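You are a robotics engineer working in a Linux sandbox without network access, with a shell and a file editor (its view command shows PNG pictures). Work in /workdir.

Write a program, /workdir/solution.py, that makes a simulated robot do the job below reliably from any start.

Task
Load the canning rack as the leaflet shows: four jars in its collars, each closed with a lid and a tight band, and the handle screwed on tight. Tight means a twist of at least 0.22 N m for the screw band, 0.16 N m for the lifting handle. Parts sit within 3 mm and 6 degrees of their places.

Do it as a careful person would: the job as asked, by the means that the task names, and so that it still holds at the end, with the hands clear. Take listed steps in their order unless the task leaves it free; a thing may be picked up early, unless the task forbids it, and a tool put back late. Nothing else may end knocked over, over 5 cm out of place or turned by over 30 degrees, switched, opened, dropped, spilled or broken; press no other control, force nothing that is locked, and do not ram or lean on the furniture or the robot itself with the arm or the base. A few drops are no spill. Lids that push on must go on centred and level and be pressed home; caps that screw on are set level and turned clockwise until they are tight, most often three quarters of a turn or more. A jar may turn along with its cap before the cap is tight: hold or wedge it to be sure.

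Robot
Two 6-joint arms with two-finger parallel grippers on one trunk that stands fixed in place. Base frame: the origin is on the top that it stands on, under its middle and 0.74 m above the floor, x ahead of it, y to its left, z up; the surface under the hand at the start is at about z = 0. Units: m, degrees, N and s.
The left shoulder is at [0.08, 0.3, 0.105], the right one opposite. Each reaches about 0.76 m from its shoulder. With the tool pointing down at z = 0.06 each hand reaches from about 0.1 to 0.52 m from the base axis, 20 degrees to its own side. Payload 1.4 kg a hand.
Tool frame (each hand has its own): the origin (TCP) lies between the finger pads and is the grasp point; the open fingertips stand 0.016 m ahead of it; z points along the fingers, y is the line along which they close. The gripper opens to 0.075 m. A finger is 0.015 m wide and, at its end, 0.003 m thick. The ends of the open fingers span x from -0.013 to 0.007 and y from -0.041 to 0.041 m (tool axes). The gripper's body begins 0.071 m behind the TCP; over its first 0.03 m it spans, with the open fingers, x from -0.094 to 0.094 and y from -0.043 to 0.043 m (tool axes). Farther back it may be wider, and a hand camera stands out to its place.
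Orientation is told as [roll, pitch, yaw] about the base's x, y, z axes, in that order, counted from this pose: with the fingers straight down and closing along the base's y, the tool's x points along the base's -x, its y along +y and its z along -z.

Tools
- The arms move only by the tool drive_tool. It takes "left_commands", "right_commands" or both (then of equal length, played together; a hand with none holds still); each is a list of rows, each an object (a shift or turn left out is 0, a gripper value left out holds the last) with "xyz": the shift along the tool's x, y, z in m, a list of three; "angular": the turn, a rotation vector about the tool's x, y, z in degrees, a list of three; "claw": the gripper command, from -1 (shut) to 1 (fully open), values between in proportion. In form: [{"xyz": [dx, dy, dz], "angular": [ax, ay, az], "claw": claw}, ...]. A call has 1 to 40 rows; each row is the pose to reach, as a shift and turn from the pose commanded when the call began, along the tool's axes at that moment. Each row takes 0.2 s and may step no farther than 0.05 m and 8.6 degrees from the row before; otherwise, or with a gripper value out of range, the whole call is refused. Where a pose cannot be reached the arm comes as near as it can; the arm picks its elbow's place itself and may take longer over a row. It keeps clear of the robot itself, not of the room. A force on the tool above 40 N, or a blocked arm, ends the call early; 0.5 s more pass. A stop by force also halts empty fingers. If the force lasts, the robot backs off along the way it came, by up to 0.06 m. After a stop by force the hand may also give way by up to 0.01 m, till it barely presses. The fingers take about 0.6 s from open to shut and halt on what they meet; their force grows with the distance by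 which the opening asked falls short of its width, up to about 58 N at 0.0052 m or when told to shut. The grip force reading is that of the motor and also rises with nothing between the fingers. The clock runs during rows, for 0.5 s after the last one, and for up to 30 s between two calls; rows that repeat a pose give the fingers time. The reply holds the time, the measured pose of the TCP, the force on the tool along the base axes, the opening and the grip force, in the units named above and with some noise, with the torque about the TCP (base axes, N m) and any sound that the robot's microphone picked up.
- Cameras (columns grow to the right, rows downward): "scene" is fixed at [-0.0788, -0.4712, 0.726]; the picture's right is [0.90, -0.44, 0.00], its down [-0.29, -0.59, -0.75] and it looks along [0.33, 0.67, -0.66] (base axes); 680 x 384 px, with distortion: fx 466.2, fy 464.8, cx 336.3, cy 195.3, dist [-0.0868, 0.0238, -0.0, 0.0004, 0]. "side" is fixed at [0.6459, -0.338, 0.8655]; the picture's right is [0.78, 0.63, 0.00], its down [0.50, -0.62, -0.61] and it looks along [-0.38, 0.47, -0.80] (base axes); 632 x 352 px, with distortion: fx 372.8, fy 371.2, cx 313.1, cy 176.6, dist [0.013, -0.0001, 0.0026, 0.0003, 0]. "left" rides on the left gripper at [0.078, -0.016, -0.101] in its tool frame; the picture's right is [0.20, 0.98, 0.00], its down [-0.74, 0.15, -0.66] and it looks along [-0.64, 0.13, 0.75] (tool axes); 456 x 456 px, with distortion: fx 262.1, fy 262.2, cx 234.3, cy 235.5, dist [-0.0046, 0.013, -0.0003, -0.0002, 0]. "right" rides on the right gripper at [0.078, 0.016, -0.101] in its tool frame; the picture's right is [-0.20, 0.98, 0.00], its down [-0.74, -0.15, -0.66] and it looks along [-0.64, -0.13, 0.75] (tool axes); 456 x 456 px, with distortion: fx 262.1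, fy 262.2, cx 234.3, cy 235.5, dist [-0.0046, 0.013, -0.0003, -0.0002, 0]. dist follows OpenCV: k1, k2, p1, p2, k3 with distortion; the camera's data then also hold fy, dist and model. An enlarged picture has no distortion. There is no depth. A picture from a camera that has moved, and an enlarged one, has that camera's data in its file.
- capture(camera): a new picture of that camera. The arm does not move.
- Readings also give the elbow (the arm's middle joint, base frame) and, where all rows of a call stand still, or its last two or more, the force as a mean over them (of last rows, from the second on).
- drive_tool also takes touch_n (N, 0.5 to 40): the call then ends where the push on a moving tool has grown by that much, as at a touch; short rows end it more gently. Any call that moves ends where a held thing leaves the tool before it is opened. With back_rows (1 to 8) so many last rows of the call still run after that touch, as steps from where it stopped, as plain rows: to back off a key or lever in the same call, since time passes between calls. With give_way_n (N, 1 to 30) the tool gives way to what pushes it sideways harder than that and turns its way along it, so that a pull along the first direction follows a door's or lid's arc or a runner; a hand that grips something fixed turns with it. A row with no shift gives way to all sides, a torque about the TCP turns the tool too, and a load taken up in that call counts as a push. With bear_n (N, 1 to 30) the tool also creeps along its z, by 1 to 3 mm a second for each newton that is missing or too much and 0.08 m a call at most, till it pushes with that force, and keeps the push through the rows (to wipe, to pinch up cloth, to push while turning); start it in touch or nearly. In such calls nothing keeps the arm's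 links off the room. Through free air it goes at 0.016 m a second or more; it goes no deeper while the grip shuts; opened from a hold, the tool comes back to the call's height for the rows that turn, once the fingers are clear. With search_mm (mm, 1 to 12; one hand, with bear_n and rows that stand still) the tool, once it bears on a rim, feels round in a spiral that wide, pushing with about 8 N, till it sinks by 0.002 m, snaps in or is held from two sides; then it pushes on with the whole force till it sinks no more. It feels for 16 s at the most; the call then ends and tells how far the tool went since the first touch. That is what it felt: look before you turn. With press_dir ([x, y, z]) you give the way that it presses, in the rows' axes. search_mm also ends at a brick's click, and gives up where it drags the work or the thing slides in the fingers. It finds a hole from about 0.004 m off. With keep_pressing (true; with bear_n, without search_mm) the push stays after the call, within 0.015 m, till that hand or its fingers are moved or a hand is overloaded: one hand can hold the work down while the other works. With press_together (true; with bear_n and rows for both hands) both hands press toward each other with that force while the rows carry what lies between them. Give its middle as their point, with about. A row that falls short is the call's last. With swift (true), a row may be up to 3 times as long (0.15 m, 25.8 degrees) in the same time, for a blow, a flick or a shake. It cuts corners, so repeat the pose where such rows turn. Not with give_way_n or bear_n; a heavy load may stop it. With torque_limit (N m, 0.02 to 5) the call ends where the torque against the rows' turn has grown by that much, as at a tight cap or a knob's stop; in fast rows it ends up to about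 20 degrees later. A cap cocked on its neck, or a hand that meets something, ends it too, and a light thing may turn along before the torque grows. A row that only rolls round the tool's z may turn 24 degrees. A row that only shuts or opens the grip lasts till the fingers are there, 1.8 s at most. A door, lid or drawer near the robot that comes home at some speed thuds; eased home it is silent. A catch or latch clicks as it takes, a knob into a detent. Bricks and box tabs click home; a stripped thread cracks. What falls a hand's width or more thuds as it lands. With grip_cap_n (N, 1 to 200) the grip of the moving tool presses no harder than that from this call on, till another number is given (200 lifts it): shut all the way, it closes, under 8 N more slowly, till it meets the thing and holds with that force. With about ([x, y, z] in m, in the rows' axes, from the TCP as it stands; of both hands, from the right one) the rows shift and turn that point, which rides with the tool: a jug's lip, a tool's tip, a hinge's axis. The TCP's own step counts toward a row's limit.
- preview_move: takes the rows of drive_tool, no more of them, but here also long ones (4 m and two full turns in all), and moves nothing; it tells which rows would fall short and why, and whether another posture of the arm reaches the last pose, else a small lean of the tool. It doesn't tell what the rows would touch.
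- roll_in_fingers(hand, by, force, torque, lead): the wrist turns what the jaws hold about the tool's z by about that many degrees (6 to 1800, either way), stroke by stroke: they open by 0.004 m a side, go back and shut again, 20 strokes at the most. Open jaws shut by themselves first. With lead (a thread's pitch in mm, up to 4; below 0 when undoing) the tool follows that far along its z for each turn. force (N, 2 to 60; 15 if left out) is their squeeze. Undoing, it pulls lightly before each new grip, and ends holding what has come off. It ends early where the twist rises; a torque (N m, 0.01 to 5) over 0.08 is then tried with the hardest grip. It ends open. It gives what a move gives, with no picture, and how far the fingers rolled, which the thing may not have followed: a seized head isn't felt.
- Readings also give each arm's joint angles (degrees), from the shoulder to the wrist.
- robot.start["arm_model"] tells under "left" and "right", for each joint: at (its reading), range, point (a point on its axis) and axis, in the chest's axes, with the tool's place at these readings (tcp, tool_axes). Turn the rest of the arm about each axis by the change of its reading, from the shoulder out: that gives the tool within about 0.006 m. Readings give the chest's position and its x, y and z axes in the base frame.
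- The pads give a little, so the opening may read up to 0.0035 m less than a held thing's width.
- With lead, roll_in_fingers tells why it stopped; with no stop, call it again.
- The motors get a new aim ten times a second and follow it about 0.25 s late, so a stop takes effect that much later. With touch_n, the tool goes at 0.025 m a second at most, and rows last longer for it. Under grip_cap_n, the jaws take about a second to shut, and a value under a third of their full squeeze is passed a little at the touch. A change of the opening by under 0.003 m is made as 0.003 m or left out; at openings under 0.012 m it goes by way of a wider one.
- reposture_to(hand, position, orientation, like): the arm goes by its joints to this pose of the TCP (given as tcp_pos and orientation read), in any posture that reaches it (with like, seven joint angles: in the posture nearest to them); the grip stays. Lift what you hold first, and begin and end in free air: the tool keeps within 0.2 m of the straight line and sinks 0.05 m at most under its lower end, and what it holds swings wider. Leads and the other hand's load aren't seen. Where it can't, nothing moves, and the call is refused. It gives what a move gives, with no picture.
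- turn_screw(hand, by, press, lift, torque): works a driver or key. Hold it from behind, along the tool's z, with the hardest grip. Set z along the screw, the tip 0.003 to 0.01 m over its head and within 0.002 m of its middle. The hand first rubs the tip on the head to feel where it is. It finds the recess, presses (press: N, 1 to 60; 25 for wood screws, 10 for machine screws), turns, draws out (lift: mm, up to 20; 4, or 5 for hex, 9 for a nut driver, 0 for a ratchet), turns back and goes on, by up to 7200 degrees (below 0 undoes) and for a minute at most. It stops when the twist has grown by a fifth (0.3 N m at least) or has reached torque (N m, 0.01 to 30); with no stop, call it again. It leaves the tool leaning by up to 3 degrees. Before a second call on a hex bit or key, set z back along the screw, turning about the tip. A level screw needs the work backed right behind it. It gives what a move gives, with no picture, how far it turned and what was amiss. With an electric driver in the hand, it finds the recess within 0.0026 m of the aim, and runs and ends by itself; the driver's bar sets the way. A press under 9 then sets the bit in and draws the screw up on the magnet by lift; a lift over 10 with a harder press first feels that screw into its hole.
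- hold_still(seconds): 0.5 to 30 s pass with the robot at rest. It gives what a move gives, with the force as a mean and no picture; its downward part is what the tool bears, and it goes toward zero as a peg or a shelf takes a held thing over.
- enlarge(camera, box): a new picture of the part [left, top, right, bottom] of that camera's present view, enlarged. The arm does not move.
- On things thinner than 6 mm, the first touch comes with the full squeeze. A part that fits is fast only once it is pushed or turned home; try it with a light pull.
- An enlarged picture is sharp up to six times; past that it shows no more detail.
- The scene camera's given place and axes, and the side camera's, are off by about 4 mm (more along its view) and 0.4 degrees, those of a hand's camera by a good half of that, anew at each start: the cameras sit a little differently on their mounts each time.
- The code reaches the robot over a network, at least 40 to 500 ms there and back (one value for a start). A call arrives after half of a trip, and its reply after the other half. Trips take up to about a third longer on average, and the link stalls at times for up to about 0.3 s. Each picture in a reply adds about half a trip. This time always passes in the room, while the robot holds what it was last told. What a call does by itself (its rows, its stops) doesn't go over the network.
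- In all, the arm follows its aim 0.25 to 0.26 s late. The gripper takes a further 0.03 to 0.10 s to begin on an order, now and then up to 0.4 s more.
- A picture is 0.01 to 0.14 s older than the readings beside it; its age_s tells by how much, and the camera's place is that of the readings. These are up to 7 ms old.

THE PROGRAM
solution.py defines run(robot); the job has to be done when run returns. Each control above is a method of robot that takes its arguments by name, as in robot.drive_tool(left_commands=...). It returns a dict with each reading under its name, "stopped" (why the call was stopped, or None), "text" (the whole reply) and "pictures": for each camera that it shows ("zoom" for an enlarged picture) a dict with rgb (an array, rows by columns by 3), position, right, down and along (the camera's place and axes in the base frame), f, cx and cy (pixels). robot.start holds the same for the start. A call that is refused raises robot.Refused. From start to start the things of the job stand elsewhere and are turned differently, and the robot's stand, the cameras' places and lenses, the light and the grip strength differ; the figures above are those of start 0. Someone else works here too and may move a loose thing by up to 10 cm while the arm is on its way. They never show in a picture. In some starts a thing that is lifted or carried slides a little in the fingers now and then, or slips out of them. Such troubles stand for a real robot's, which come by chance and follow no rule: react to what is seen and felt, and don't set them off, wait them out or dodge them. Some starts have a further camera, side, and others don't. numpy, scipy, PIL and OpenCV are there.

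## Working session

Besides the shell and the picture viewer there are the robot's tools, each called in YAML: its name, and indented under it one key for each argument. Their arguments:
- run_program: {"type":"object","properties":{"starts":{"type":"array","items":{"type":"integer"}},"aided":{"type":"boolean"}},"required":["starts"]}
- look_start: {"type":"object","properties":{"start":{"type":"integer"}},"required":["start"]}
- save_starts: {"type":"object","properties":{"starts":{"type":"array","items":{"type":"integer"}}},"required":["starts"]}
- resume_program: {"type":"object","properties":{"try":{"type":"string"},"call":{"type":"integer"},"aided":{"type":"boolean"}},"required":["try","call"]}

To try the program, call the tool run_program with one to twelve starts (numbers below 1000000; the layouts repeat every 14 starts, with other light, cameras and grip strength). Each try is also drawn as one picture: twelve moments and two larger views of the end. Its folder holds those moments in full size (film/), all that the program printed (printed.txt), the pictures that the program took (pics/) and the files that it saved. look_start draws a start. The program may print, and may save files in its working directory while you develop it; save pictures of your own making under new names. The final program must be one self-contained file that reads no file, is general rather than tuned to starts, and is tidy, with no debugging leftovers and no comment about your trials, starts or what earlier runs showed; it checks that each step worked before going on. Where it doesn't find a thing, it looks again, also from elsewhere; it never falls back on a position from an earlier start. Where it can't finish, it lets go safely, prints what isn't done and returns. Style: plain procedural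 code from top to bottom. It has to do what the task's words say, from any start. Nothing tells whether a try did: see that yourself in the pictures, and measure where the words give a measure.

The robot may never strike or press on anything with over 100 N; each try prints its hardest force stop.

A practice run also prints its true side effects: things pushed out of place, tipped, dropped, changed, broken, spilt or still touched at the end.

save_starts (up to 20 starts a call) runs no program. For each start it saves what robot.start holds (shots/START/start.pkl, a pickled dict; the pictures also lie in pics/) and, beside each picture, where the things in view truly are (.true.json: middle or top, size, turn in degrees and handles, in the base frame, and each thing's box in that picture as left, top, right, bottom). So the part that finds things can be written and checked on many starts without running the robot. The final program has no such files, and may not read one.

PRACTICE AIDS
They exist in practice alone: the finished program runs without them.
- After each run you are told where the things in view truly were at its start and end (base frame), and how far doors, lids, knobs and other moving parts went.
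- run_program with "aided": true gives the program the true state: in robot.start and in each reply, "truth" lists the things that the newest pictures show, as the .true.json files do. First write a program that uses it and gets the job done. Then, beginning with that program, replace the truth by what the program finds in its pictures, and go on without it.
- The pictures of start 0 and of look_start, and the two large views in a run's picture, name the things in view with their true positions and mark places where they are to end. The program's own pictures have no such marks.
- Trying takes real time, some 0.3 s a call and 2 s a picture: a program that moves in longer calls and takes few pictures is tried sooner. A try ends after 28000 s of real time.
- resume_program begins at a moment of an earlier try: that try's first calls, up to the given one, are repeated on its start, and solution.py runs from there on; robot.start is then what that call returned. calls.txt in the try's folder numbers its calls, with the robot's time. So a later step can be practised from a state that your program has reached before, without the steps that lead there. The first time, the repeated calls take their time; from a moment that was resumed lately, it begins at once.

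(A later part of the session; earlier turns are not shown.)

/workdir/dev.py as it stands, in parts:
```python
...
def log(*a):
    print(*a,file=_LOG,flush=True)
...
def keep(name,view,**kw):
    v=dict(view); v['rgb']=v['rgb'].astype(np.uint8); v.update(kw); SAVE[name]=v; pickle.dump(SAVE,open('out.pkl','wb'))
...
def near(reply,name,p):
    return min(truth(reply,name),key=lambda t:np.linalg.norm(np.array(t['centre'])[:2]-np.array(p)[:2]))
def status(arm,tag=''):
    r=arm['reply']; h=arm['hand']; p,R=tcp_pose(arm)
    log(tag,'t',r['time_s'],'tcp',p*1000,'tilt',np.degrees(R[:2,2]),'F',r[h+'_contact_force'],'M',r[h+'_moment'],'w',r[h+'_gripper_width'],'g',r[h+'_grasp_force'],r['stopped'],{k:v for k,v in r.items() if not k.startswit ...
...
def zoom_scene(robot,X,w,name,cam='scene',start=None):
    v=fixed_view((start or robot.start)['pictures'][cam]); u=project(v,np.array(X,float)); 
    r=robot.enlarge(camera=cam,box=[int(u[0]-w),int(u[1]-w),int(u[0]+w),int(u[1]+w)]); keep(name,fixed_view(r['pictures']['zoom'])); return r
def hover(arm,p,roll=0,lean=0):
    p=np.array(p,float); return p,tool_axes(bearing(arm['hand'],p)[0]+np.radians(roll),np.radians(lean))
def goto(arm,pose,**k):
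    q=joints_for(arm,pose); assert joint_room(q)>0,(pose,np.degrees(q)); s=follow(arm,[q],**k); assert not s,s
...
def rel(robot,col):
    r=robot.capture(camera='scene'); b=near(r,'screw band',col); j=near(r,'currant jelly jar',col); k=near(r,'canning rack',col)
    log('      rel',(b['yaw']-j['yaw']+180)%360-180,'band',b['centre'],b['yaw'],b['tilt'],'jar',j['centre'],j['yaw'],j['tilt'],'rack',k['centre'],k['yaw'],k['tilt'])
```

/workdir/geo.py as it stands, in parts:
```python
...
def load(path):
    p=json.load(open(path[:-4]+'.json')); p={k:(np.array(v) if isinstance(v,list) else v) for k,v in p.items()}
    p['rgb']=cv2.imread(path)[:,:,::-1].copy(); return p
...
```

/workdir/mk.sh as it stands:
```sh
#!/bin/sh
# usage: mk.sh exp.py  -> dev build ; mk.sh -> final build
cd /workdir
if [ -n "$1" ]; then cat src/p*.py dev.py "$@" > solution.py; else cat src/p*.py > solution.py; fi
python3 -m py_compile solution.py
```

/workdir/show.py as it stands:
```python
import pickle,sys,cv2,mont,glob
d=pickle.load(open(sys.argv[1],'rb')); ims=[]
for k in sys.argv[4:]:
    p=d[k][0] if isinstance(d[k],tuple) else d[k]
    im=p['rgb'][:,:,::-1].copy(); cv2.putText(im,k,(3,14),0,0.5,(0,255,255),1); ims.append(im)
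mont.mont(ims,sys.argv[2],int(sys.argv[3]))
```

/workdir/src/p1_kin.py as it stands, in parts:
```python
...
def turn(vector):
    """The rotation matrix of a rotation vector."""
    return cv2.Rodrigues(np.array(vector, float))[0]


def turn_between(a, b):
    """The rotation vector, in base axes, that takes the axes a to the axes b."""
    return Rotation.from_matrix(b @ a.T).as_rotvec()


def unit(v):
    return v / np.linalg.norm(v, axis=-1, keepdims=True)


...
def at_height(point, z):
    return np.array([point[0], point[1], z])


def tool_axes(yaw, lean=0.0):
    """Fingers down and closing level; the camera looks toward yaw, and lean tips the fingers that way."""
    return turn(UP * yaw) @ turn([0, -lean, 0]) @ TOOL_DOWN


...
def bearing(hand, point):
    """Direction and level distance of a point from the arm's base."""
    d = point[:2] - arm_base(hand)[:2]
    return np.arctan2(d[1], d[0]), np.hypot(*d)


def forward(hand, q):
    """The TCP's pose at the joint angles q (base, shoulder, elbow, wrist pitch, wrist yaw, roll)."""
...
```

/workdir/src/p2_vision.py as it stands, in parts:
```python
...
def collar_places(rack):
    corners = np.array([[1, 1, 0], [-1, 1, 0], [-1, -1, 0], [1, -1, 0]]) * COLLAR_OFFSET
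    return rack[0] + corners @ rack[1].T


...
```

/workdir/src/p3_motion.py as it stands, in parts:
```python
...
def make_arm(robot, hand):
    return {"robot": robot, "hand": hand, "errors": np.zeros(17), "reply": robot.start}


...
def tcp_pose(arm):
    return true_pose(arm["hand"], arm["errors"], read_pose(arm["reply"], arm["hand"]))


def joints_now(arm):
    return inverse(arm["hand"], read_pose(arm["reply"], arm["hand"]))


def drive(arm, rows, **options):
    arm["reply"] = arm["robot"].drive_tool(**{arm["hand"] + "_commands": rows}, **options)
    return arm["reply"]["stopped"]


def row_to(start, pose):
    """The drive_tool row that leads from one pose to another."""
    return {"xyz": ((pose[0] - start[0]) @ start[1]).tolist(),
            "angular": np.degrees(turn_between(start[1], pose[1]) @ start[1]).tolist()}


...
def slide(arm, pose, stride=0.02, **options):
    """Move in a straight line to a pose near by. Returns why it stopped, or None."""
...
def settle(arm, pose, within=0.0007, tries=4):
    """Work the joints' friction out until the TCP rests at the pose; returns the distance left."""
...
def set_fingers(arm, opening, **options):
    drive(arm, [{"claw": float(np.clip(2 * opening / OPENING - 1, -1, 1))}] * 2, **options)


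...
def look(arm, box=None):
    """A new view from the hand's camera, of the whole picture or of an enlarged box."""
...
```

View /workdir/tmp/a.png

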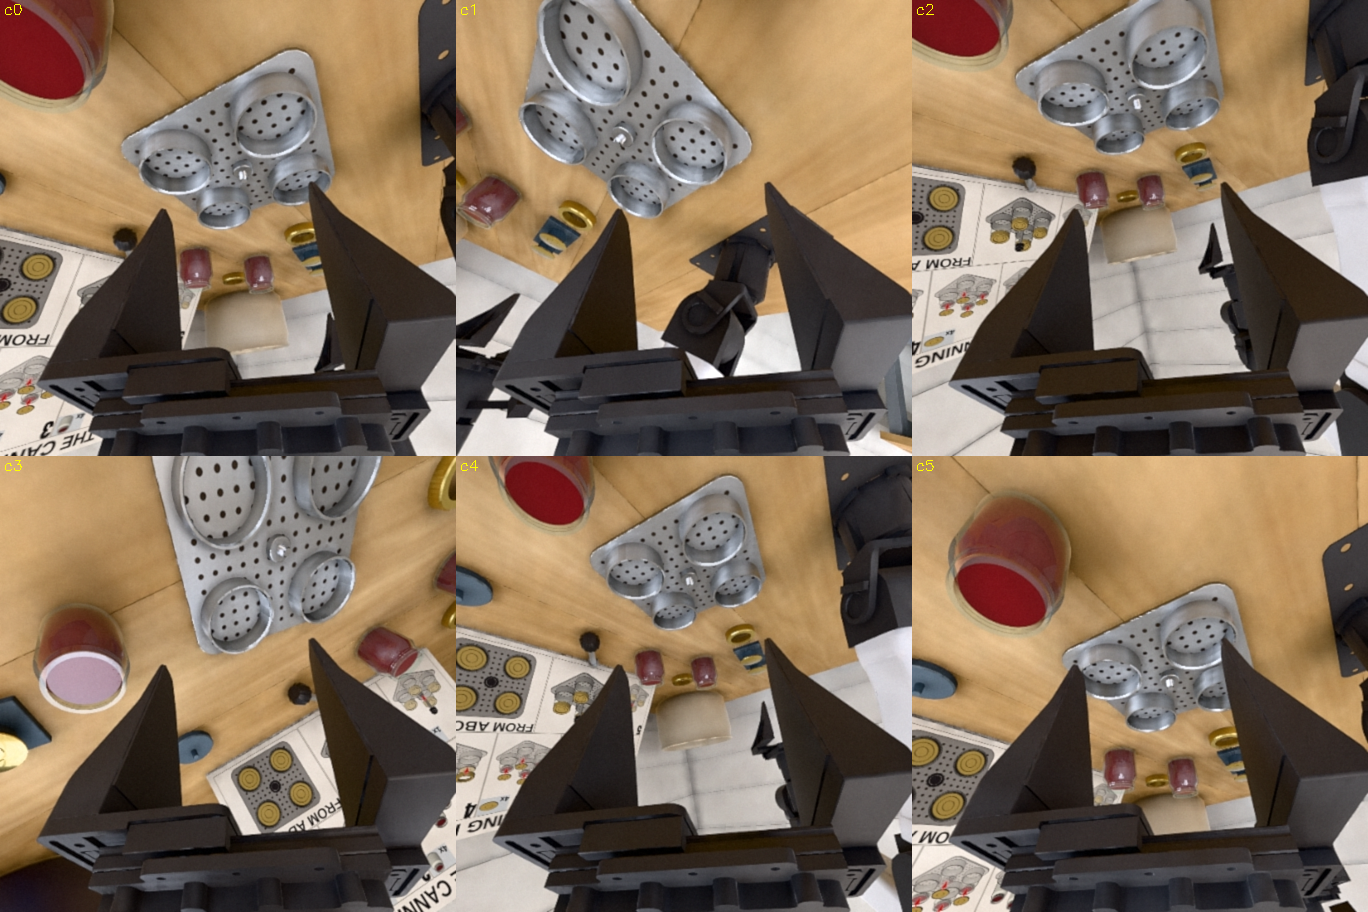

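```bash
cd /workdir && cat >> dev.py <<'EOF'
def gauge(arm,n=8):
    robot=arm['robot']; out=[]
    for k in range(n):
        drive(arm,[{'angular':[0,0,(2.37 if k<n/2 else -1.91)]}])
        r=robot.capture(camera=arm['hand']); p=tcp_pose(arm)[0]; b=near(r,'screw band',p); j=near(r,'currant jelly jar',p)
        out.append((b['yaw']-j['yaw']+180)%360-180)
    log('      GAUGE',np.mean(out),out,'tilt',b['tilt'],j['tilt'],b['centre'],j['centre'])
EOF
cat > exp.py <<'EOF'
def run(robot):
    L=make_arm(robot,'left'); R=make_arm(robot,'right'); L['errors'],rack=pickle.load(open('/workdir/runs/007_start3/cal.pkl','rb'))
    R['errors']=pickle.load(open('/workdir/runs/015_start3/calr.pkl','rb'))
    drive(L,[{}]); R['reply']=L['reply']
    p,A=tcp_pose(L); slide(L,(at_height(p,0.145),A)); status(L,'lifted')
    up=hover(L,[0.29,0.19,0.145]); goto(L,up); gauge(L)
    AL,AR=tool_axes(-np.pi/2,np.pi/2),tool_axes(np.pi/2,np.pi/2)
    goto(R,(np.array([0.33,-0.2,0.2]),tool_axes(0.5,0.6))); goto(R,(np.array([0.3,-0.09,0.2]),AR))
    for lim in (0.12,0.22,0.32,0.45,0.7):
        M=(np.array([0.3,0.02,0.2]),AL); goto(L,M); settle(L,M); status(L,'meet')
        G=(np.array([0.3,-0.0335,0.2]),AR); settle(R,(np.array([0.3,-0.075,0.2]),AR)); keep(f'r{lim}',look(R)); slide(R,G); settle(R,G); status(R,'R at')
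        set_fingers(R,0); status(R,'R grip'); L['reply']=R['reply']; status(L,'L')
        if lim==0.12: zoom_scene(robot,[0.3,0,0.2],90,'scene',start=robot.capture(camera='scene'))
        drive(L,[{'angular':[0,0,0.75*i]} for i in range(1,31)],torque_limit=lim); status(L,'twist %g'%lim); R['reply']=L['reply']; status(R,'R')
        log('   roll turned',np.degrees(turn_between(AL,tcp_pose(L)[1])),np.degrees(turn_between(AR,tcp_pose(R)[1])))
        set_fingers(R,0.075); slide(R,(np.array([0.3,-0.09,0.2]),AR)); L['reply']=R['reply']
        goto(L,up); gauge(L)
EOF
./mk.sh exp.py
```

```text
(no output)
```

resume_program:
  try: "013_start3"
  call: 189
  aided: true

```text
start 3: the program ran to its end; ended at 407 s after 181 calls; force stops 0; side effects: cn band1 is still touched; picture: runs/016_start3/film.png
truly, at the start (base frame, m): canning rack middle [0.252, 0.244, 0.012], turned -99.0 degrees; currant jelly jar middle [0.379, 0.49, 0.032], turned 96.0 degrees; sealing lid middle [0.298, 0.616, 0.026], turned -100.0 degrees; currant jelly jar middle [0.433, 0.371, 0.032], turned 42.0 degrees; sealing lid middle [0.284, 0.534, 0.026], turned -100.0 degrees; currant jelly jar middle [0.251, 0.07, 0.032], turned -21.0 degrees; sealing lid middle [0.289, -0.037, 0.026], turned -102.0 degrees; currant jelly jar middle [0.416, -0.001, 0.032], turned 117.0 degrees; sealing lid middle [0.272, -0.119, 0.026], turned -102.0 degrees; lifting handle middle [0.471, 0.271, 0.012], turned 113.0 degrees; screw band middle [0.47, 0.543, 0.007], turned -98.0 degrees; screw band middle [0.266, 0.442, 0.007], turned -2.0 degrees; screw band middle [0.145, 0.022, 0.007], turned -173.0 degrees; screw band middle [0.35, -0.217, 0.007], turned -132.0 degrees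; lid stand middle [0.291, 0.575, 0.012], turned -100.0 degrees; enamel canning pot middle [0.585, -0.25, 0.083], turned -90.0 degrees
truly, at the end (base frame, m): canning rack middle [0.252, 0.244, 0.012], turned -99.0 degrees; currant jelly jar middle [0.305, 0.282, 0.036], turned 61.0 degrees; sealing lid middle [0.298, 0.616, 0.026], turned -100.0 degrees; currant jelly jar middle [0.433, 0.371, 0.032], turned 42.0 degrees; sealing lid middle [0.292, 0.186, 0.14], turned -37.0 degrees; currant jelly jar middle [0.292, 0.186, 0.109], turned 143.0 degrees; sealing lid middle [0.289, -0.037, 0.026], turned -102.0 degrees; currant jelly jar middle [0.416, -0.001, 0.032], turned 117.0 degrees; sealing lid middle [0.272, -0.119, 0.026], turned -102.0 degrees; lifting handle middle [0.471, 0.271, 0.012], turned 113.0 degrees; screw band middle [0.47, 0.543, 0.007], turned -98.0 degrees; screw band middle [0.292, 0.186, 0.137], turned 77.0 degrees; screw band middle [0.145, 0.022, 0.007], turned -173.0 degrees; screw band middle [0.35, -0.217, 0.007], turned -132.0 degrees; lid stand middle [0.28, -0.078, 0.012], turned -102.0 degrees; handle stand middle [0.44, 0.085, 0.011], turned -90.0 degrees
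```

```bash
cd /workdir && cut -c1-330 runs/016_start3/log.txt | head -70; cat runs/016_start3/printed.txt | tail -5;  python3 show.py runs/016_start3/out.pkl tmp/a.png 3 scene r0.12 r0.45
```

```text
lifted t 212.8 tcp [288.6  190.77 145.9 ] tilt [ 0.13 -0.17] F [-1.5, 0.0, -4.0] M [-0.06, 0.03, 0.03] w 0.0529 g 54.0 None {}
      GAUGE -61.25 [-61.0, -61.0, -62.0, -61.0, -61.0, -61.0, -62.0, -61.0] tilt 0 0 [0.294, 0.187, 0.135] [0.294, 0.187, 0.107]
meet t 237.2 tcp [300.32  20.25 199.69] tilt [ -0.12 -57.3 ] F [-1.2, 0.6, -1.2] M [0.09, 0.03, 0.03] w 0.0529 g 54.3 None {}
R at t 243.3 tcp [299.54 -33.75 200.42] tilt [-0.05 57.3 ] F [2.2, 0.6, 0.8] M [0.0, -0.02, -0.01] w 0.0751 g 0.0 None {}
R grip t 244.6 tcp [299.84 -33.84 200.32] tilt [ 0.05 57.3 ] F [-1.1, -0.9, -0.7] M [0.02, 0.02, -0.05] w 0.0554 g 53.8 None {}
L t 244.6 tcp [300.12  20.16 199.9 ] tilt [ -0.02 -57.3 ] F [0.0, 1.1, -2.2] M [0.11, -0.02, 0.01] w 0.0529 g 54.1 None {}
twist 0.12 t 246.7 tcp [298.82  19.48 199.58] tilt [ -0.02 -57.3 ] F [1.4, -0.3, -0.4] M [-0.11, -0.05, 0.01] w 0.0529 g 53.9 stopped in row 4 (left hand): the torque grew by the amount asked; the commanded pose is now the measured one {'stopped in row 4 (left hand)': 'the torque grew by the amount asked; the commanded pose is n
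R t 246.7 tcp [299.84 -33.86 200.47] tilt [-0.26 57.3 ] F [-1.2, -0.9, 0.3] M [0.11, -0.09, -0.06] w 0.0554 g 53.5 stopped in row 4 (left hand): the torque grew by the amount asked; the commanded pose is now the measured one {'stopped in row 4 (left hand)': 'the torque grew by the amount asked; the commanded pose is now the meas
   roll turned [-0.22 -0.67 -0.02] [ 0.04 -0.69  0.26]
      GAUGE -61.0 [-61.0, -61.0, -61.0, -61.0, -61.0, -61.0, -61.0, -61.0] tilt 1 1 [0.294, 0.186, 0.137] [0.294, 0.186, 0.109]
meet t 269.9 tcp [300.46  19.46 198.65] tilt [ -0.01 -57.3 ] F [1.2, -0.2, -2.1] M [0.1, 0.03, -0.03] w 0.0529 g 54.1 None {}
R at t 277.0 tcp [300.05 -33.45 200.56] tilt [-0.06 57.3 ] F [1.9, 1.0, 0.0] M [-0.03, 0.01, -0.01] w 0.0751 g 0.1 None {}
R grip t 278.8 tcp [300.45 -33.53 200.96] tilt [ 0.04 57.3 ] F [-1.4, -0.3, -0.2] M [0.0, -0.06, -0.01] w 0.0554 g 53.9 None {}
L t 278.8 tcp [300.46  19.46 198.65] tilt [ -0.11 -57.3 ] F [1.0, -0.2, -1.5] M [0.08, 0.1, -0.01] w 0.0529 g 54.0 None {}
twist 0.22 t 282.3 tcp [298.95  19.83 198.4 ] tilt [  0.39 -57.29] F [0.5, -0.4, 0.0] M [-0.02, -0.06, -0.04] w 0.0529 g 53.8 stopped in row 8 (left hand): the torque grew by the amount asked; the commanded pose is now the measured one {'stopped in row 8 (left hand)': 'the torque grew by the amount asked; the commanded pose is n
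R t 282.3 tcp [299.96 -33.36 201.15] tilt [-0.48 57.29] F [0.0, 0.9, 0.4] M [0.11, -0.04, -0.02] w 0.0554 g 54.0 stopped in row 8 (left hand): the torque grew by the amount asked; the commanded pose is now the measured one {'stopped in row 8 (left hand)': 'the torque grew by the amount asked; the commanded pose is now the measur
   roll turned [-0.04 -2.86  0.39] [ 0.12 -2.    0.47]
      GAUGE -62.125 [-62.0, -63.0, -62.0, -62.0, -62.0, -62.0, -62.0, -62.0] tilt 0 0 [0.294, 0.186, 0.137] [0.294, 0.186, 0.108]
meet t 302.1 tcp [300.02  20.56 199.99] tilt [ -0.12 -57.3 ] F [-1.4, 0.9, -3.1] M [0.05, 0.01, 0.04] w 0.0529 g 53.5 None {}
R at t 311.4 tcp [300.33 -34.05 199.94] tilt [ 0.05 57.3 ] F [-1.3, 0.0, 0.1] M [0.01, 0.0, 0.0] w 0.0751 g 0.1 None {}
R grip t 313.1 tcp [300.53 -34.54 199.95] tilt [ 0.15 57.3 ] F [-2.3, 1.9, 0.6] M [0.02, 0.0, -0.05] w 0.0554 g 54.0 None {}
L t 313.1 tcp [300.51  20.56 200.29] tilt [ -0.12 -57.3 ] F [-0.1, 0.2, -1.6] M [0.08, -0.01, 0.09] w 0.0529 g 53.3 None {}
twist 0.32 t 316.7 tcp [300.73  20.73 200.49] tilt [  0.39 -57.29] F [-0.7, -0.8, -0.7] M [-0.07, -0.07, 0.0] w 0.0529 g 53.7 stopped in row 9 (left hand): the torque grew by the amount asked; the commanded pose is now the measured one {'stopped in row 9 (left hand)': 'the torque grew by the amount asked; the commanded pose is n
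R t 316.7 tcp [301.24 -34.47 200.58] tilt [-0.38 57.29] F [-0.5, 0.5, -0.4] M [0.11, -0.06, -0.03] w 0.0554 g 54.3 stopped in row 9 (left hand): the torque grew by the amount asked; the commanded pose is now the measured one {'stopped in row 9 (left hand)': 'the torque grew by the amount asked; the commanded pose is now the meas
   roll turned [-0.15 -3.37  0.39] [ 0.12 -2.2   0.37]
      GAUGE -63.25 [-63.0, -64.0, -63.0, -63.0, -63.0, -63.0, -63.0, -64.0] tilt 0 0 [0.294, 0.186, 0.136] [0.294, 0.186, 0.108]
meet t 337.7 tcp [299.94  20.46 200.36] tilt [ -0.01 -57.3 ] F [-1.3, 0.5, -2.3] M [0.11, 0.01, -0.01] w 0.0529 g 53.9 None {}
R at t 345.9 tcp [299.14 -33.87 200.15] tilt [-0.25 57.3 ] F [-0.3, 0.7, 0.6] M [0.01, 0.02, 0.01] w 0.0751 g 0.1 None {}
R grip t 347.7 tcp [299.44 -33.66 200.24] tilt [-0.15 57.3 ] F [0.1, 0.4, 0.6] M [0.01, 0.04, 0.0] w 0.0554 g 53.8 None {}
L t 347.7 tcp [299.73  20.36 200.55] tilt [ -0.22 -57.3 ] F [-1.0, 0.3, -1.6] M [0.05, -0.03, 0.04] w 0.0529 g 54.4 None {}
twist 0.45 t 352.3 tcp [298.66  19.93 200.24] tilt [  0.21 -57.3 ] F [0.0, 0.0, -0.1] M [-0.05, -0.02, 0.01] w 0.0529 g 53.9 stopped in row 11 (left hand): the torque grew by the amount asked; the commanded pose is now the measured one {'stopped in row 11 (left hand)': 'the torque grew by the amount asked; the commanded pose is 
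R t 352.3 tcp [299.45 -33.4  200.25] tilt [-0.77 57.29] F [-1.0, 0.1, 0.9] M [0.1, -0.05, -0.07] w 0.0554 g 53.8 stopped in row 11 (left hand): the torque grew by the amount asked; the commanded pose is now the measured one {'stopped in row 11 (left hand)': 'the torque grew by the amount asked; the commanded pose is now the meas
   roll turned [ 0.21 -3.15  0.2 ] [ 0.08 -2.3   0.77]
      GAUGE -64.0 [-64.0, -64.0, -64.0, -64.0, -64.0, -64.0, -64.0, -64.0] tilt 0 0 [0.295, 0.187, 0.137] [0.295, 0.187, 0.109]
meet t 372.2 tcp [299.73  20.25 200.37] tilt [ -0.12 -57.3 ] F [-0.5, 0.9, -3.9] M [0.09, 0.01, 0.0] w 0.0529 g 54.0 None {}
R at t 379.3 tcp [300.04 -33.23 199.61] tilt [ 0.15 57.3 ] F [0.6, -1.0, -0.9] M [0.02, -0.01, 0.0] w 0.0751 g 0.0 None {}
R grip t 381.1 tcp [299.74 -33.54 199.52] tilt [ 0.05 57.3 ] F [0.1, -0.7, 0.8] M [0.01, 0.03, -0.02] w 0.0554 g 53.7 None {}
L t 381.1 tcp [300.23  20.16 200.78] tilt [  0.08 -57.3 ] F [0.6, 0.0, -2.3] M [0.06, -0.02, 0.05] w 0.0529 g 54.2 None {}
twist 0.7 t 391.5 tcp [298.13  21.12 201.45] tilt [  0.72 -57.29] F [-0.3, 0.4, -1.2] M [-0.07, -0.06, 0.03] w 0.0516 g 46.6 stopped in row 29 (left hand): the torque grew by the amount asked; the commanded pose is now the measured one {'stopped in row 29 (left hand)': 'the torque grew by the amount asked; the commanded pose is 
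R t 391.5 tcp [299.96 -33.09 199.26] tilt [-0.78 57.29] F [-0.7, 0.7, 0.2] M [0.15, -0.04, -0.04] w 0.0554 g 54.2 stopped in row 29 (left hand): the torque grew by the amount asked; the commanded pose is now the measured one {'stopped in row 29 (left hand)': 'the torque grew by the amount asked; the commanded pose is now the mea
   roll turned [ -0.06 -16.66   0.74] [ 0.01 -3.71  0.78]
      GAUGE -66.0 [-66.0, -66.0, -66.0, -66.0, -66.0, -66.0, -66.0, -66.0] tilt 0 0 [0.292, 0.186, 0.137] [0.292, 0.186, 0.109]
```

View /workdir/tmp/a.png

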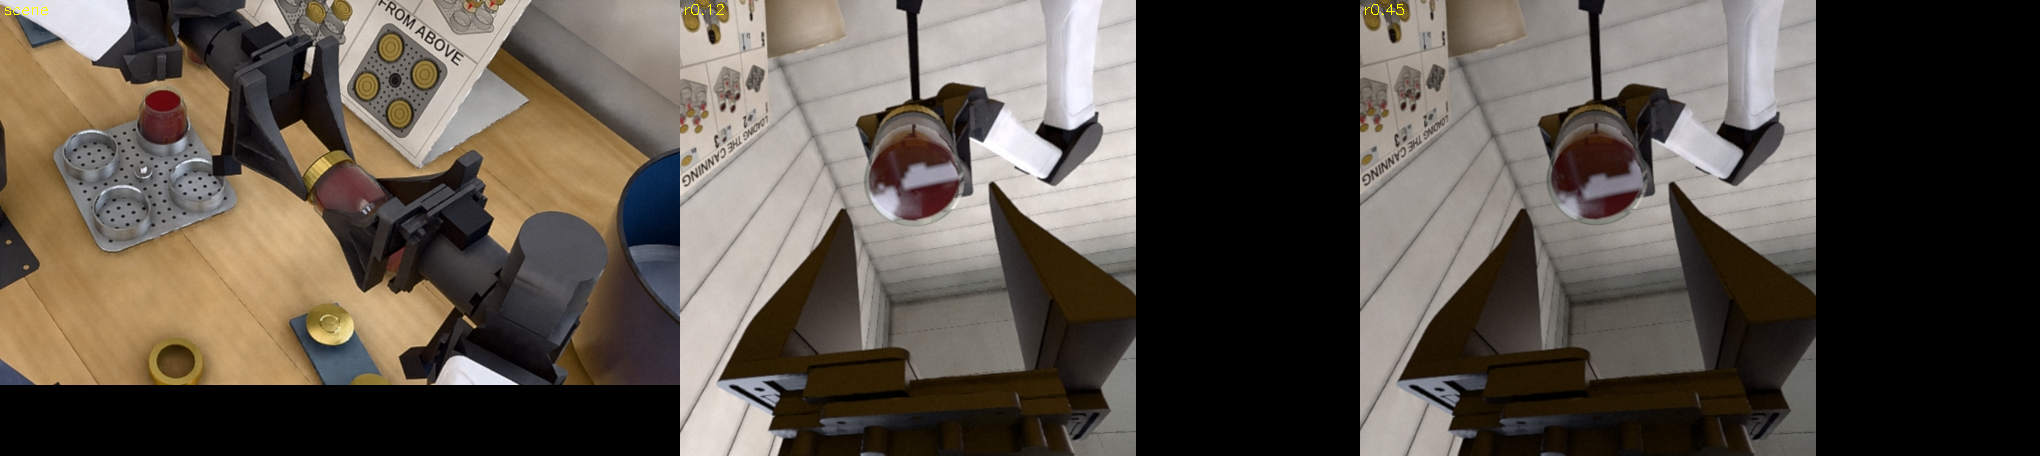

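```bash
cd /workdir
cat > exp.py <<'EOF'
def run(robot):
    L=make_arm(robot,'left'); L['errors'],rack=pickle.load(open('/workdir/runs/007_start3/cal.pkl','rb'))
    drive(L,[{}])
    cols=sorted(collar_places(rack),key=lambda c:-bearing('left',c)[1]); col=cols[0]
    inward=unit(rack[0]-col); ya=np.arctan2(inward[1],inward[0])-np.pi/2+np.radians(15)
    for n,(P,side) in enumerate(((20,0),(25,0),(25,0.004),(25,0.008),(25,0.012),(25,0.016))):
        set_fingers(L,0.066); home=(at_height(col,0.0725),tool_axes(ya)); settle(L,home); set_fingers(L,0)
        drive(L,[{}]*6,bear_n=P); status(L,'borne %d %g'%(P,side)); keep(f'p{n}',look(L,[130,70,340,280]))
        d=inward@tcp_pose(L)[1]
        drive(L,[{'xyz':(d*side*f).tolist()} for f in (0.25,0.5,0.75,1,1)],bear_n=P); status(L,'side'); rel(robot,col)
        for j in range(2):
            drive(L,[{'angular':[0,0,2.5*i]} for i in range(1,7)],bear_n=P); status(L,'turned'); rel(robot,col)
            if L['reply']['stopped']: break
        d=inward@tcp_pose(L)[1]
        drive(L,[{'xyz':(-d*side*f).tolist()} for f in (0.5,1,1,1,1,1)],bear_n=2); status(L,'eased')
        gauge(L); rel(robot,col)
        k=near(robot.capture(camera='scene'),'currant jelly jar',col); col=at_height(k['centre'],0)
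EOF
./mk.sh exp.py
```

```text
(no output)
```

resume_program:
  try: "013_start3"
  call: 189
  aided: true

```text
start 3: the program ran to its end; ended at 363 s after 193 calls; force stops 0; side effects: cn band1 is still touched; picture: runs/017_start3/film.png
truly, at the start (base frame, m): canning rack middle [0.252, 0.244, 0.012], turned -99.0 degrees; currant jelly jar middle [0.379, 0.49, 0.032], turned 96.0 degrees; sealing lid middle [0.298, 0.616, 0.026], turned -100.0 degrees; currant jelly jar middle [0.433, 0.371, 0.032], turned 42.0 degrees; sealing lid middle [0.284, 0.534, 0.026], turned -100.0 degrees; currant jelly jar middle [0.251, 0.07, 0.032], turned -21.0 degrees; sealing lid middle [0.289, -0.037, 0.026], turned -102.0 degrees; currant jelly jar middle [0.416, -0.001, 0.032], turned 117.0 degrees; sealing lid middle [0.272, -0.119, 0.026], turned -102.0 degrees; lifting handle middle [0.471, 0.271, 0.012], turned 113.0 degrees; screw band middle [0.47, 0.543, 0.007], turned -98.0 degrees; screw band middle [0.266, 0.442, 0.007], turned -2.0 degrees; screw band middle [0.145, 0.022, 0.007], turned -173.0 degrees; screw band middle [0.35, -0.217, 0.007], turned -132.0 degrees; lid stand middle [0.291, 0.575, 0.012], turned -100.0 degrees; enamel canning pot middle [0.585, -0.25, 0.083], turned -90.0 degrees
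truly, at the end (base frame, m): canning rack middle [0.25, 0.243, 0.012], turned -100.0 degrees; currant jelly jar middle [0.304, 0.28, 0.036], turned 60.0 degrees; sealing lid middle [0.298, 0.616, 0.026], turned -100.0 degrees; currant jelly jar middle [0.433, 0.371, 0.032], turned 42.0 degrees; sealing lid middle [0.287, 0.188, 0.068], turned -141.0 degrees; currant jelly jar middle [0.286, 0.189, 0.037], turned 36.0 degrees; sealing lid middle [0.289, -0.037, 0.026], turned -102.0 degrees; currant jelly jar middle [0.416, -0.001, 0.032], turned 117.0 degrees; sealing lid middle [0.272, -0.119, 0.026], turned -102.0 degrees; lifting handle middle [0.471, 0.271, 0.012], turned 113.0 degrees; screw band middle [0.47, 0.543, 0.007], turned -98.0 degrees; screw band middle [0.287, 0.188, 0.065], turned -27.0 degrees; screw band middle [0.145, 0.022, 0.007], turned -173.0 degrees; screw band middle [0.35, -0.217, 0.007], turned -132.0 degrees; handle stand middle [0.44, 0.085, 0.011], turned -90.0 degrees; enamel canning pot middle [0.585, -0.25, 0.083], turned -90.0 degrees
```

```bash
cd /workdir && cut -c1-210 runs/017_start3/log.txt | head -70; cat runs/017_start3/printed.txt | tail -5;  python3 show.py runs/017_start3/out.pkl tmp/a.png 3 p0 p1 p3
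```

```text
borne 20 0 t 217.6 tcp [288.74 190.48  70.75] tilt [-0.11 -0.44] F [2.0, 2.8, 20.0] M [0.15, -0.2, 0.04] w 0.0516 g 52.6 None {}
side t 219.5 tcp [288.54 190.38  70.55] tilt [-0.11 -0.44] F [1.4, 3.8, 23.0] M [0.22, -0.2, 0.01] w 0.0516 g 53.6 None {}
      rel -61.0 band [0.289, 0.191, 0.064] 158.0 0 jar [0.289, 0.191, 0.036] -141.0 0 rack [0.252, 0.244, 0.012] -99.0 0
turned t 221.6 tcp [287.74 188.94  70.68] tilt [-0.1  -0.63] F [1.2, 1.3, 21.5] M [0.21, -0.14, 0.21] w 0.0516 g 52.4 None {}
      rel -61.0 band [0.289, 0.19, 0.064] 144.0 0 jar [0.289, 0.19, 0.036] -155.0 0 rack [0.252, 0.244, 0.012] -99.0 0
turned t 223.7 tcp [287.8  189.19  71.01] tilt [ 0.07 -0.47] F [0.7, 2.4, 18.1] M [0.0, -0.21, 0.17] w 0.0516 g 52.8 None {}
      rel -61.0 band [0.289, 0.19, 0.064] 129.0 0 jar [0.289, 0.19, 0.036] -170.0 0 rack [0.252, 0.244, 0.012] -99.0 0
eased t 225.8 tcp [288.27 189.17  71.82] tilt [ 0.03 -0.36] F [1.3, 0.6, 5.4] M [-0.11, -0.12, 0.03] w 0.0516 g 52.7 None {}
      GAUGE -61.5 [-62.0, -62.0, -61.0, -62.0, -62.0, -61.0, -61.0, -61.0] tilt 1 1 [0.289, 0.189, 0.065] [0.289, 0.19, 0.036]
      rel -61.0 band [0.289, 0.189, 0.065] 125.0 1 jar [0.289, 0.19, 0.036] -174.0 1 rack [0.251, 0.244, 0.012] -99.0 0
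borne 25 0 t 242.1 tcp [286.47 189.95  69.24] tilt [-0.05 -0.23] F [3.5, 2.9, 24.7] M [0.39, 0.16, -0.07] w 0.0516 g 53.3 None {}
side t 244.0 tcp [286.47 189.96  69.23] tilt [-0.11 -0.3 ] F [3.3, 2.1, 25.5] M [0.39, 0.16, -0.07] w 0.0516 g 53.4 None {}
      rel -61.0 band [0.288, 0.19, 0.064] 125.0 0 jar [0.288, 0.19, 0.036] -174.0 0 rack [0.251, 0.243, 0.012] -99.0 0
turned t 246.0 tcp [287.17 189.34  68.09] tilt [-0.04 -0.36] F [2.5, 4.1, 24.5] M [0.2, 0.06, 0.17] w 0.0513 g 53.1 None {}
      rel -62.0 band [0.289, 0.189, 0.064] 112.0 0 jar [0.289, 0.189, 0.036] 174.0 0 rack [0.251, 0.243, 0.012] -99.0 0
turned t 248.2 tcp [286.64 189.29  68.09] tilt [ 0.02 -0.3 ] F [3.7, 2.8, 27.0] M [0.07, -0.04, 0.25] w 0.0513 g 53.1 None {}
      rel -62.0 band [0.289, 0.189, 0.064] 97.0 0 jar [0.289, 0.189, 0.036] 159.0 0 rack [0.251, 0.243, 0.012] -99.0 0
eased t 250.2 tcp [288.99 188.87  71.46] tilt [ 0.38 -0.47] F [-1.7, 1.0, 3.5] M [-0.05, -0.18, 0.07] w 0.0513 g 52.5 None {}
      GAUGE -61.875 [-62.0, -61.0, -62.0, -62.0, -62.0, -62.0, -62.0, -62.0] tilt 1 1 [0.288, 0.189, 0.065] [0.288, 0.19, 0.036]
      rel -62.0 band [0.288, 0.189, 0.065] 93.0 1 jar [0.288, 0.19, 0.036] 155.0 1 rack [0.251, 0.243, 0.012] -99.0 0
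borne 25 0.004 t 268.9 tcp [286.46 190.55  69.96] tilt [ 0.16 -0.28] F [2.9, 2.1, 24.6] M [0.4, 0.25, -0.02] w 0.0516 g 53.3 None {}
side t 270.8 tcp [286.05 191.28  69.27] tilt [ 0.47 -0.97] F [2.4, 1.5, 24.3] M [0.42, 0.24, -0.1] w 0.0516 g 53.6 None {}
      rel -62.0 band [0.287, 0.19, 0.064] 94.0 1 jar [0.288, 0.19, 0.036] 156.0 1 rack [0.251, 0.243, 0.012] -99.0 0
turned t 272.8 tcp [286.37 190.69  68.41] tilt [ 0.47 -1.1 ] F [4.9, 2.4, 26.1] M [0.45, 0.24, 0.18] w 0.0516 g 54.0 None {}
      rel -62.0 band [0.288, 0.189, 0.064] 82.0 1 jar [0.288, 0.189, 0.036] 144.0 1 rack [0.251, 0.243, 0.012] -99.0 0
turned t 274.9 tcp [286.55 190.31  68.66] tilt [ 0.81 -0.76] F [3.8, 1.9, 25.3] M [0.15, -0.03, 0.24] w 0.0516 g 53.2 None {}
      rel -63.0 band [0.288, 0.19, 0.064] 66.0 0 jar [0.288, 0.189, 0.036] 129.0 0 rack [0.251, 0.243, 0.012] -100.0 0
eased t 277.0 tcp [289.2  188.65  71.99] tilt [ 0.73 -0.25] F [0.7, 1.1, 6.7] M [-0.09, -0.18, 0.08] w 0.0516 g 53.3 None {}
      GAUGE -62.125 [-62.0, -62.0, -62.0, -62.0, -62.0, -63.0, -62.0, -62.0] tilt 1 1 [0.288, 0.189, 0.065] [0.288, 0.189, 0.036]
      rel -62.0 band [0.288, 0.189, 0.065] 62.0 1 jar [0.288, 0.189, 0.036] 124.0 1 rack [0.251, 0.243, 0.012] -100.0 0
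borne 25 0.008 t 295.0 tcp [285.56 187.93  68.29] tilt [-0.31 -0.8 ] F [4.2, 4.1, 23.4] M [0.23, 0.2, -0.07] w 0.0516 g 53.1 None {}
side t 296.9 tcp [284.72 189.6   68.11] tilt [ 0.31 -2.17] F [3.6, 2.3, 23.7] M [0.42, 0.28, -0.04] w 0.0516 g 53.2 None {}
      rel -62.0 band [0.287, 0.189, 0.065] 64.0 1 jar [0.288, 0.189, 0.036] 126.0 1 rack [0.251, 0.243, 0.012] -100.0 0
turned t 298.9 tcp [284.47 189.41  66.76] tilt [ 0.21 -1.77] F [3.8, 3.0, 26.9] M [0.24, 0.24, 0.25] w 0.0516 g 52.9 None {}
      rel -62.0 band [0.288, 0.189, 0.064] 52.0 0 jar [0.288, 0.189, 0.036] 114.0 0 rack [0.251, 0.243, 0.012] -100.0 0
turned t 301.0 tcp [284.26 189.65  66.48] tilt [ 0.32 -1.69] F [3.3, 1.5, 25.4] M [0.31, 0.22, 0.19] w 0.0516 g 53.3 None {}
      rel -63.0 band [0.287, 0.189, 0.065] 37.0 1 jar [0.288, 0.189, 0.036] 100.0 1 rack [0.251, 0.243, 0.012] -100.0 0
eased t 303.0 tcp [287.31 187.04  70.42] tilt [ 0.14 -0.35] F [-0.5, 0.9, 3.1] M [-0.09, -0.05, 0.05] w 0.0516 g 52.8 None {}
      GAUGE -62.5 [-63.0, -62.0, -63.0, -62.0, -62.0, -62.0, -63.0, -63.0] tilt 1 1 [0.288, 0.188, 0.065] [0.288, 0.188, 0.037]
      rel -63.0 band [0.288, 0.188, 0.065] 32.0 1 jar [0.287, 0.188, 0.037] 95.0 1 rack [0.251, 0.243, 0.012] -100.0 0
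borne 25 0.012 t 321.2 tcp [284.76 188.43  69.92] tilt [-0.03 -0.65] F [2.2, 1.6, 24.3] M [0.36, 0.15, -0.08] w 0.0516 g 52.7 None {}
side t 323.0 tcp [283.21 191.05  69.73] tilt [ 0.86 -2.78] F [3.8, -0.5, 24.6] M [0.4, 0.23, -0.03] w 0.0516 g 52.3 None {}
      rel -62.0 band [0.286, 0.19, 0.065] 35.0 2 jar [0.287, 0.19, 0.037] 97.0 2 rack [0.251, 0.243, 0.012] -100.0 0
turned t 325.1 tcp [282.94 190.24  68.26] tilt [ 0.62 -2.7 ] F [3.4, 1.6, 25.5] M [0.39, 0.26, 0.18] w 0.0516 g 52.9 None {}
      rel -63.0 band [0.286, 0.189, 0.065] 22.0 2 jar [0.287, 0.189, 0.037] 85.0 2 rack [0.251, 0.243, 0.012] -100.0 0
turned t 327.1 tcp [282.86 190.27  68.93] tilt [ 1.2  -2.33] F [4.5, -0.5, 26.9] M [0.39, 0.19, 0.22] w 0.0516 g 51.9 None {}
      rel -62.0 band [0.286, 0.189, 0.065] 8.0 1 jar [0.287, 0.189, 0.036] 70.0 1 rack [0.251, 0.243, 0.012] -100.0 0
eased t 329.2 tcp [286.91 186.62  72.35] tilt [ 0.55 -0.33] F [1.0, 0.2, 4.0] M [-0.14, -0.06, 0.04] w 0.0516 g 52.0 None {}
      GAUGE -62.75 [-63.0, -63.0, -63.0, -63.0, -63.0, -62.0, -63.0, -62.0] tilt 2 2 [0.287, 0.188, 0.065] [0.287, 0.189, 0.037]
      rel -62.0 band [0.287, 0.188, 0.065] 3.0 2 jar [0.287, 0.189, 0.037] 65.0 2 rack [0.25, 0.243, 0.012] -100.0 0
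borne 25 0.016 t 345.7 tcp [285.18 189.15  68.73] tilt [ 0.04 -0.58] F [2.3, 3.3, 22.8] M [0.28, 0.22, -0.08] w 0.0516 g 53.0 None {}
side t 347.6 tcp [282.81 192.39  68.55] tilt [ 1.33 -3.3 ] F [3.9, -0.4, 24.6] M [0.33, 0.3, -0.06] w 0.0516 g 53.1 None {}
      rel -63.0 band [0.285, 0.191, 0.065] 5.0 2 jar [0.286, 0.19, 0.037] 68.0 2 rack [0.25, 0.243, 0.012] -100.0 0
turned t 349.7 tcp [282.14 191.09  66.46] tilt [ 0.91 -3.59] F [2.9, 0.3, 24.2] M [0.19, 0.19, 0.28] w 0.0516 g 52.8 None {}
      rel -62.0 band [0.285, 0.189, 0.065] -7.0 3 jar [0.286, 0.189, 0.037] 55.0 3 rack [0.25, 0.243, 0.012] -100.0 0
turned t 351.8 tcp [282.16 191.82  65.82] tilt [ 1.26 -3.04] F [3.8, -0.2, 26.2] M [0.3, 0.16, 0.32] w 0.0516 g 51.8 None {}
      rel -63.0 band [0.285, 0.19, 0.065] -22.0 2 jar [0.286, 0.189, 0.037] 41.0 2 rack [0.25, 0.243, 0.012] -100.0 0
eased t 353.8 tcp [286.92 186.92  70.75] tilt [ 0.55 -0.32] F [-2.0, 1.9, 3.5] M [-0.15, -0.08, 0.07] w 0.0516 g 52.3 None {}
      GAUGE -62.875 [-63.0, -63.0, -63.0, -62.0, -63.0, -63.0, -63.0, -63.0] tilt 1 1 [0.287, 0.188, 0.065] [0.286, 0.189, 0.037]
      rel -63.0 band [0.287, 0.188, 0.065] -27.0 1 jar [0.286, 0.189, 0.037] 36.0 1 rack [0.25, 0.243, 0.012] -100.0 0
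```

View /workdir/tmp/a.png

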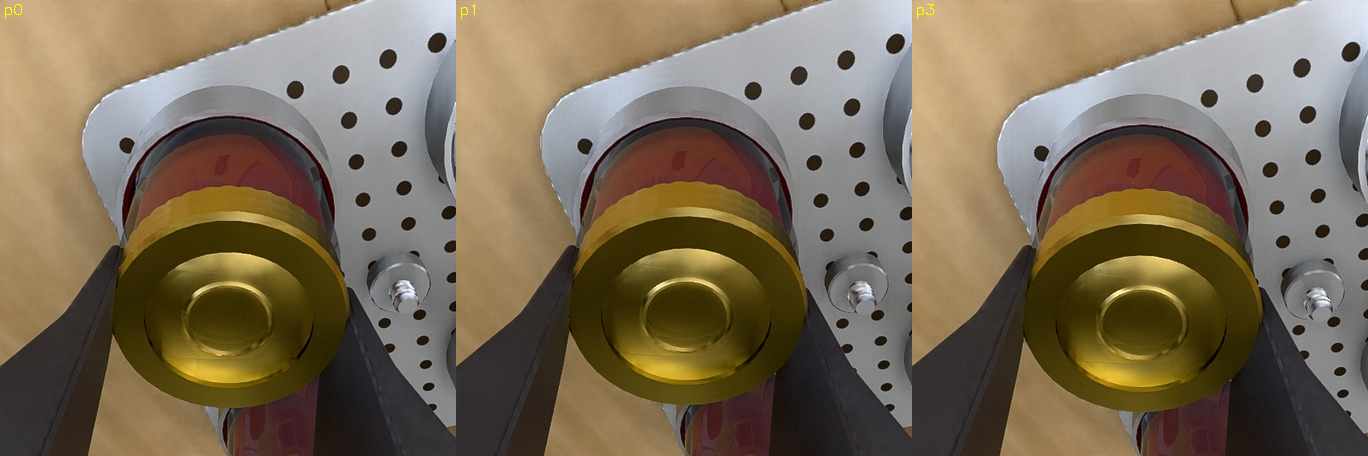

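```bash
cd /workdir
cat > exp.py <<'EOF'
def run(robot):
    L=make_arm(robot,'left'); L['errors'],rack=pickle.load(open('/workdir/runs/007_start3/cal.pkl','rb'))
    drive(L,[{}]); drive(L,[{}]*6,bear_n=15)
    rng=np.random.default_rng(0); data=[]
    q0=joints_now(L); cur=forward('left',q0)
    for k in range(26):
        dq=np.radians(rng.uniform(-1,1,6)*[0.8,0.4,0.4,3,3,2])*(k%6>0)
        new=forward('left',q0+dq); drive(L,[row_to(cur,(0.5*(cur[0]+new[0]),turn(0.5*turn_between(cur[1],new[1]))@cur[1]))]+[row_to(cur,new)]*4); cur=new
        status(L,str(k)); r=L['reply']
        data.append((dq,joints_now(L),r['left_joint angles'],r['left_contact_force'],r['left_moment'],r.get('left_mean force')))
        if r['stopped']: break
    pickle.dump((q0,data),open('k.pkl','wb'))
EOF
./mk.sh exp.py
```

```text
(no output)
```

resume_program:
  try: "013_start3"
  call: 189
  aided: true

```text
start 3: the program ran to its end; ended at 256 s after 28 calls; force stops 0; side effects: cn band1 is still touched; picture: runs/018_start3/film.png
truly, at the start (base frame, m): canning rack middle [0.252, 0.244, 0.012], turned -99.0 degrees; currant jelly jar middle [0.379, 0.49, 0.032], turned 96.0 degrees; sealing lid middle [0.298, 0.616, 0.026], turned -100.0 degrees; currant jelly jar middle [0.433, 0.371, 0.032], turned 42.0 degrees; sealing lid middle [0.284, 0.534, 0.026], turned -100.0 degrees; currant jelly jar middle [0.251, 0.07, 0.032], turned -21.0 degrees; sealing lid middle [0.289, -0.037, 0.026], turned -102.0 degrees; currant jelly jar middle [0.416, -0.001, 0.032], turned 117.0 degrees; sealing lid middle [0.272, -0.119, 0.026], turned -102.0 degrees; lifting handle middle [0.471, 0.271, 0.012], turned 113.0 degrees; screw band middle [0.47, 0.543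, 0.007], turned -98.0 degrees; screw band middle [0.266, 0.442, 0.007], turned -2.0 degrees; screw band middle [0.145, 0.022, 0.007], turned -173.0 degrees; screw band middle [0.35, -0.217, 0.007], turned -132.0 degrees; lid stand middle [0.291, 0.575, 0.012], turned -100.0 degrees; enamel canning pot middle [0.585, -0.25, 0.083], turned -90.0 degrees
truly, at the end (base frame, m): canning rack middle [0.251, 0.243, 0.012], turned -99.0 degrees; currant jelly jar middle [0.305, 0.281, 0.036], turned 61.0 degrees; sealing lid middle [0.298, 0.616, 0.026], turned -100.0 degrees; currant jelly jar middle [0.433, 0.371, 0.032], turned 42.0 degrees; sealing lid middle [0.289, 0.188, 0.068], turned 44.0 degrees; currant jelly jar middle [0.289, 0.189, 0.036], turned -140.0 degrees; sealing lid middle [0.289, -0.037, 0.026], turned -102.0 degrees; currant jelly jar middle [0.416, -0.001, 0.032], turned 117.0 degrees; sealing lid middle [0.272, -0.119, 0.026], turned -102.0 degrees; lifting handle middle [0.471, 0.271, 0.012], turned 113.0 degrees; screw band middle [0.47, 0.543, 0.007], turned -98.0 degrees; screw band middle [0.289, 0.189, 0.064], turned 159.0 degrees; screw band middle [0.145, 0.022, 0.007], turned -173.0 degrees; screw band middle [0.35, -0.217, 0.007], turned -132.0 degrees; handle stand middle [0.44, 0.085, 0.011], turned -90.0 degrees; enamel canning pot middle [0.585, -0.25, 0.083], turned -90.0 degrees
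```

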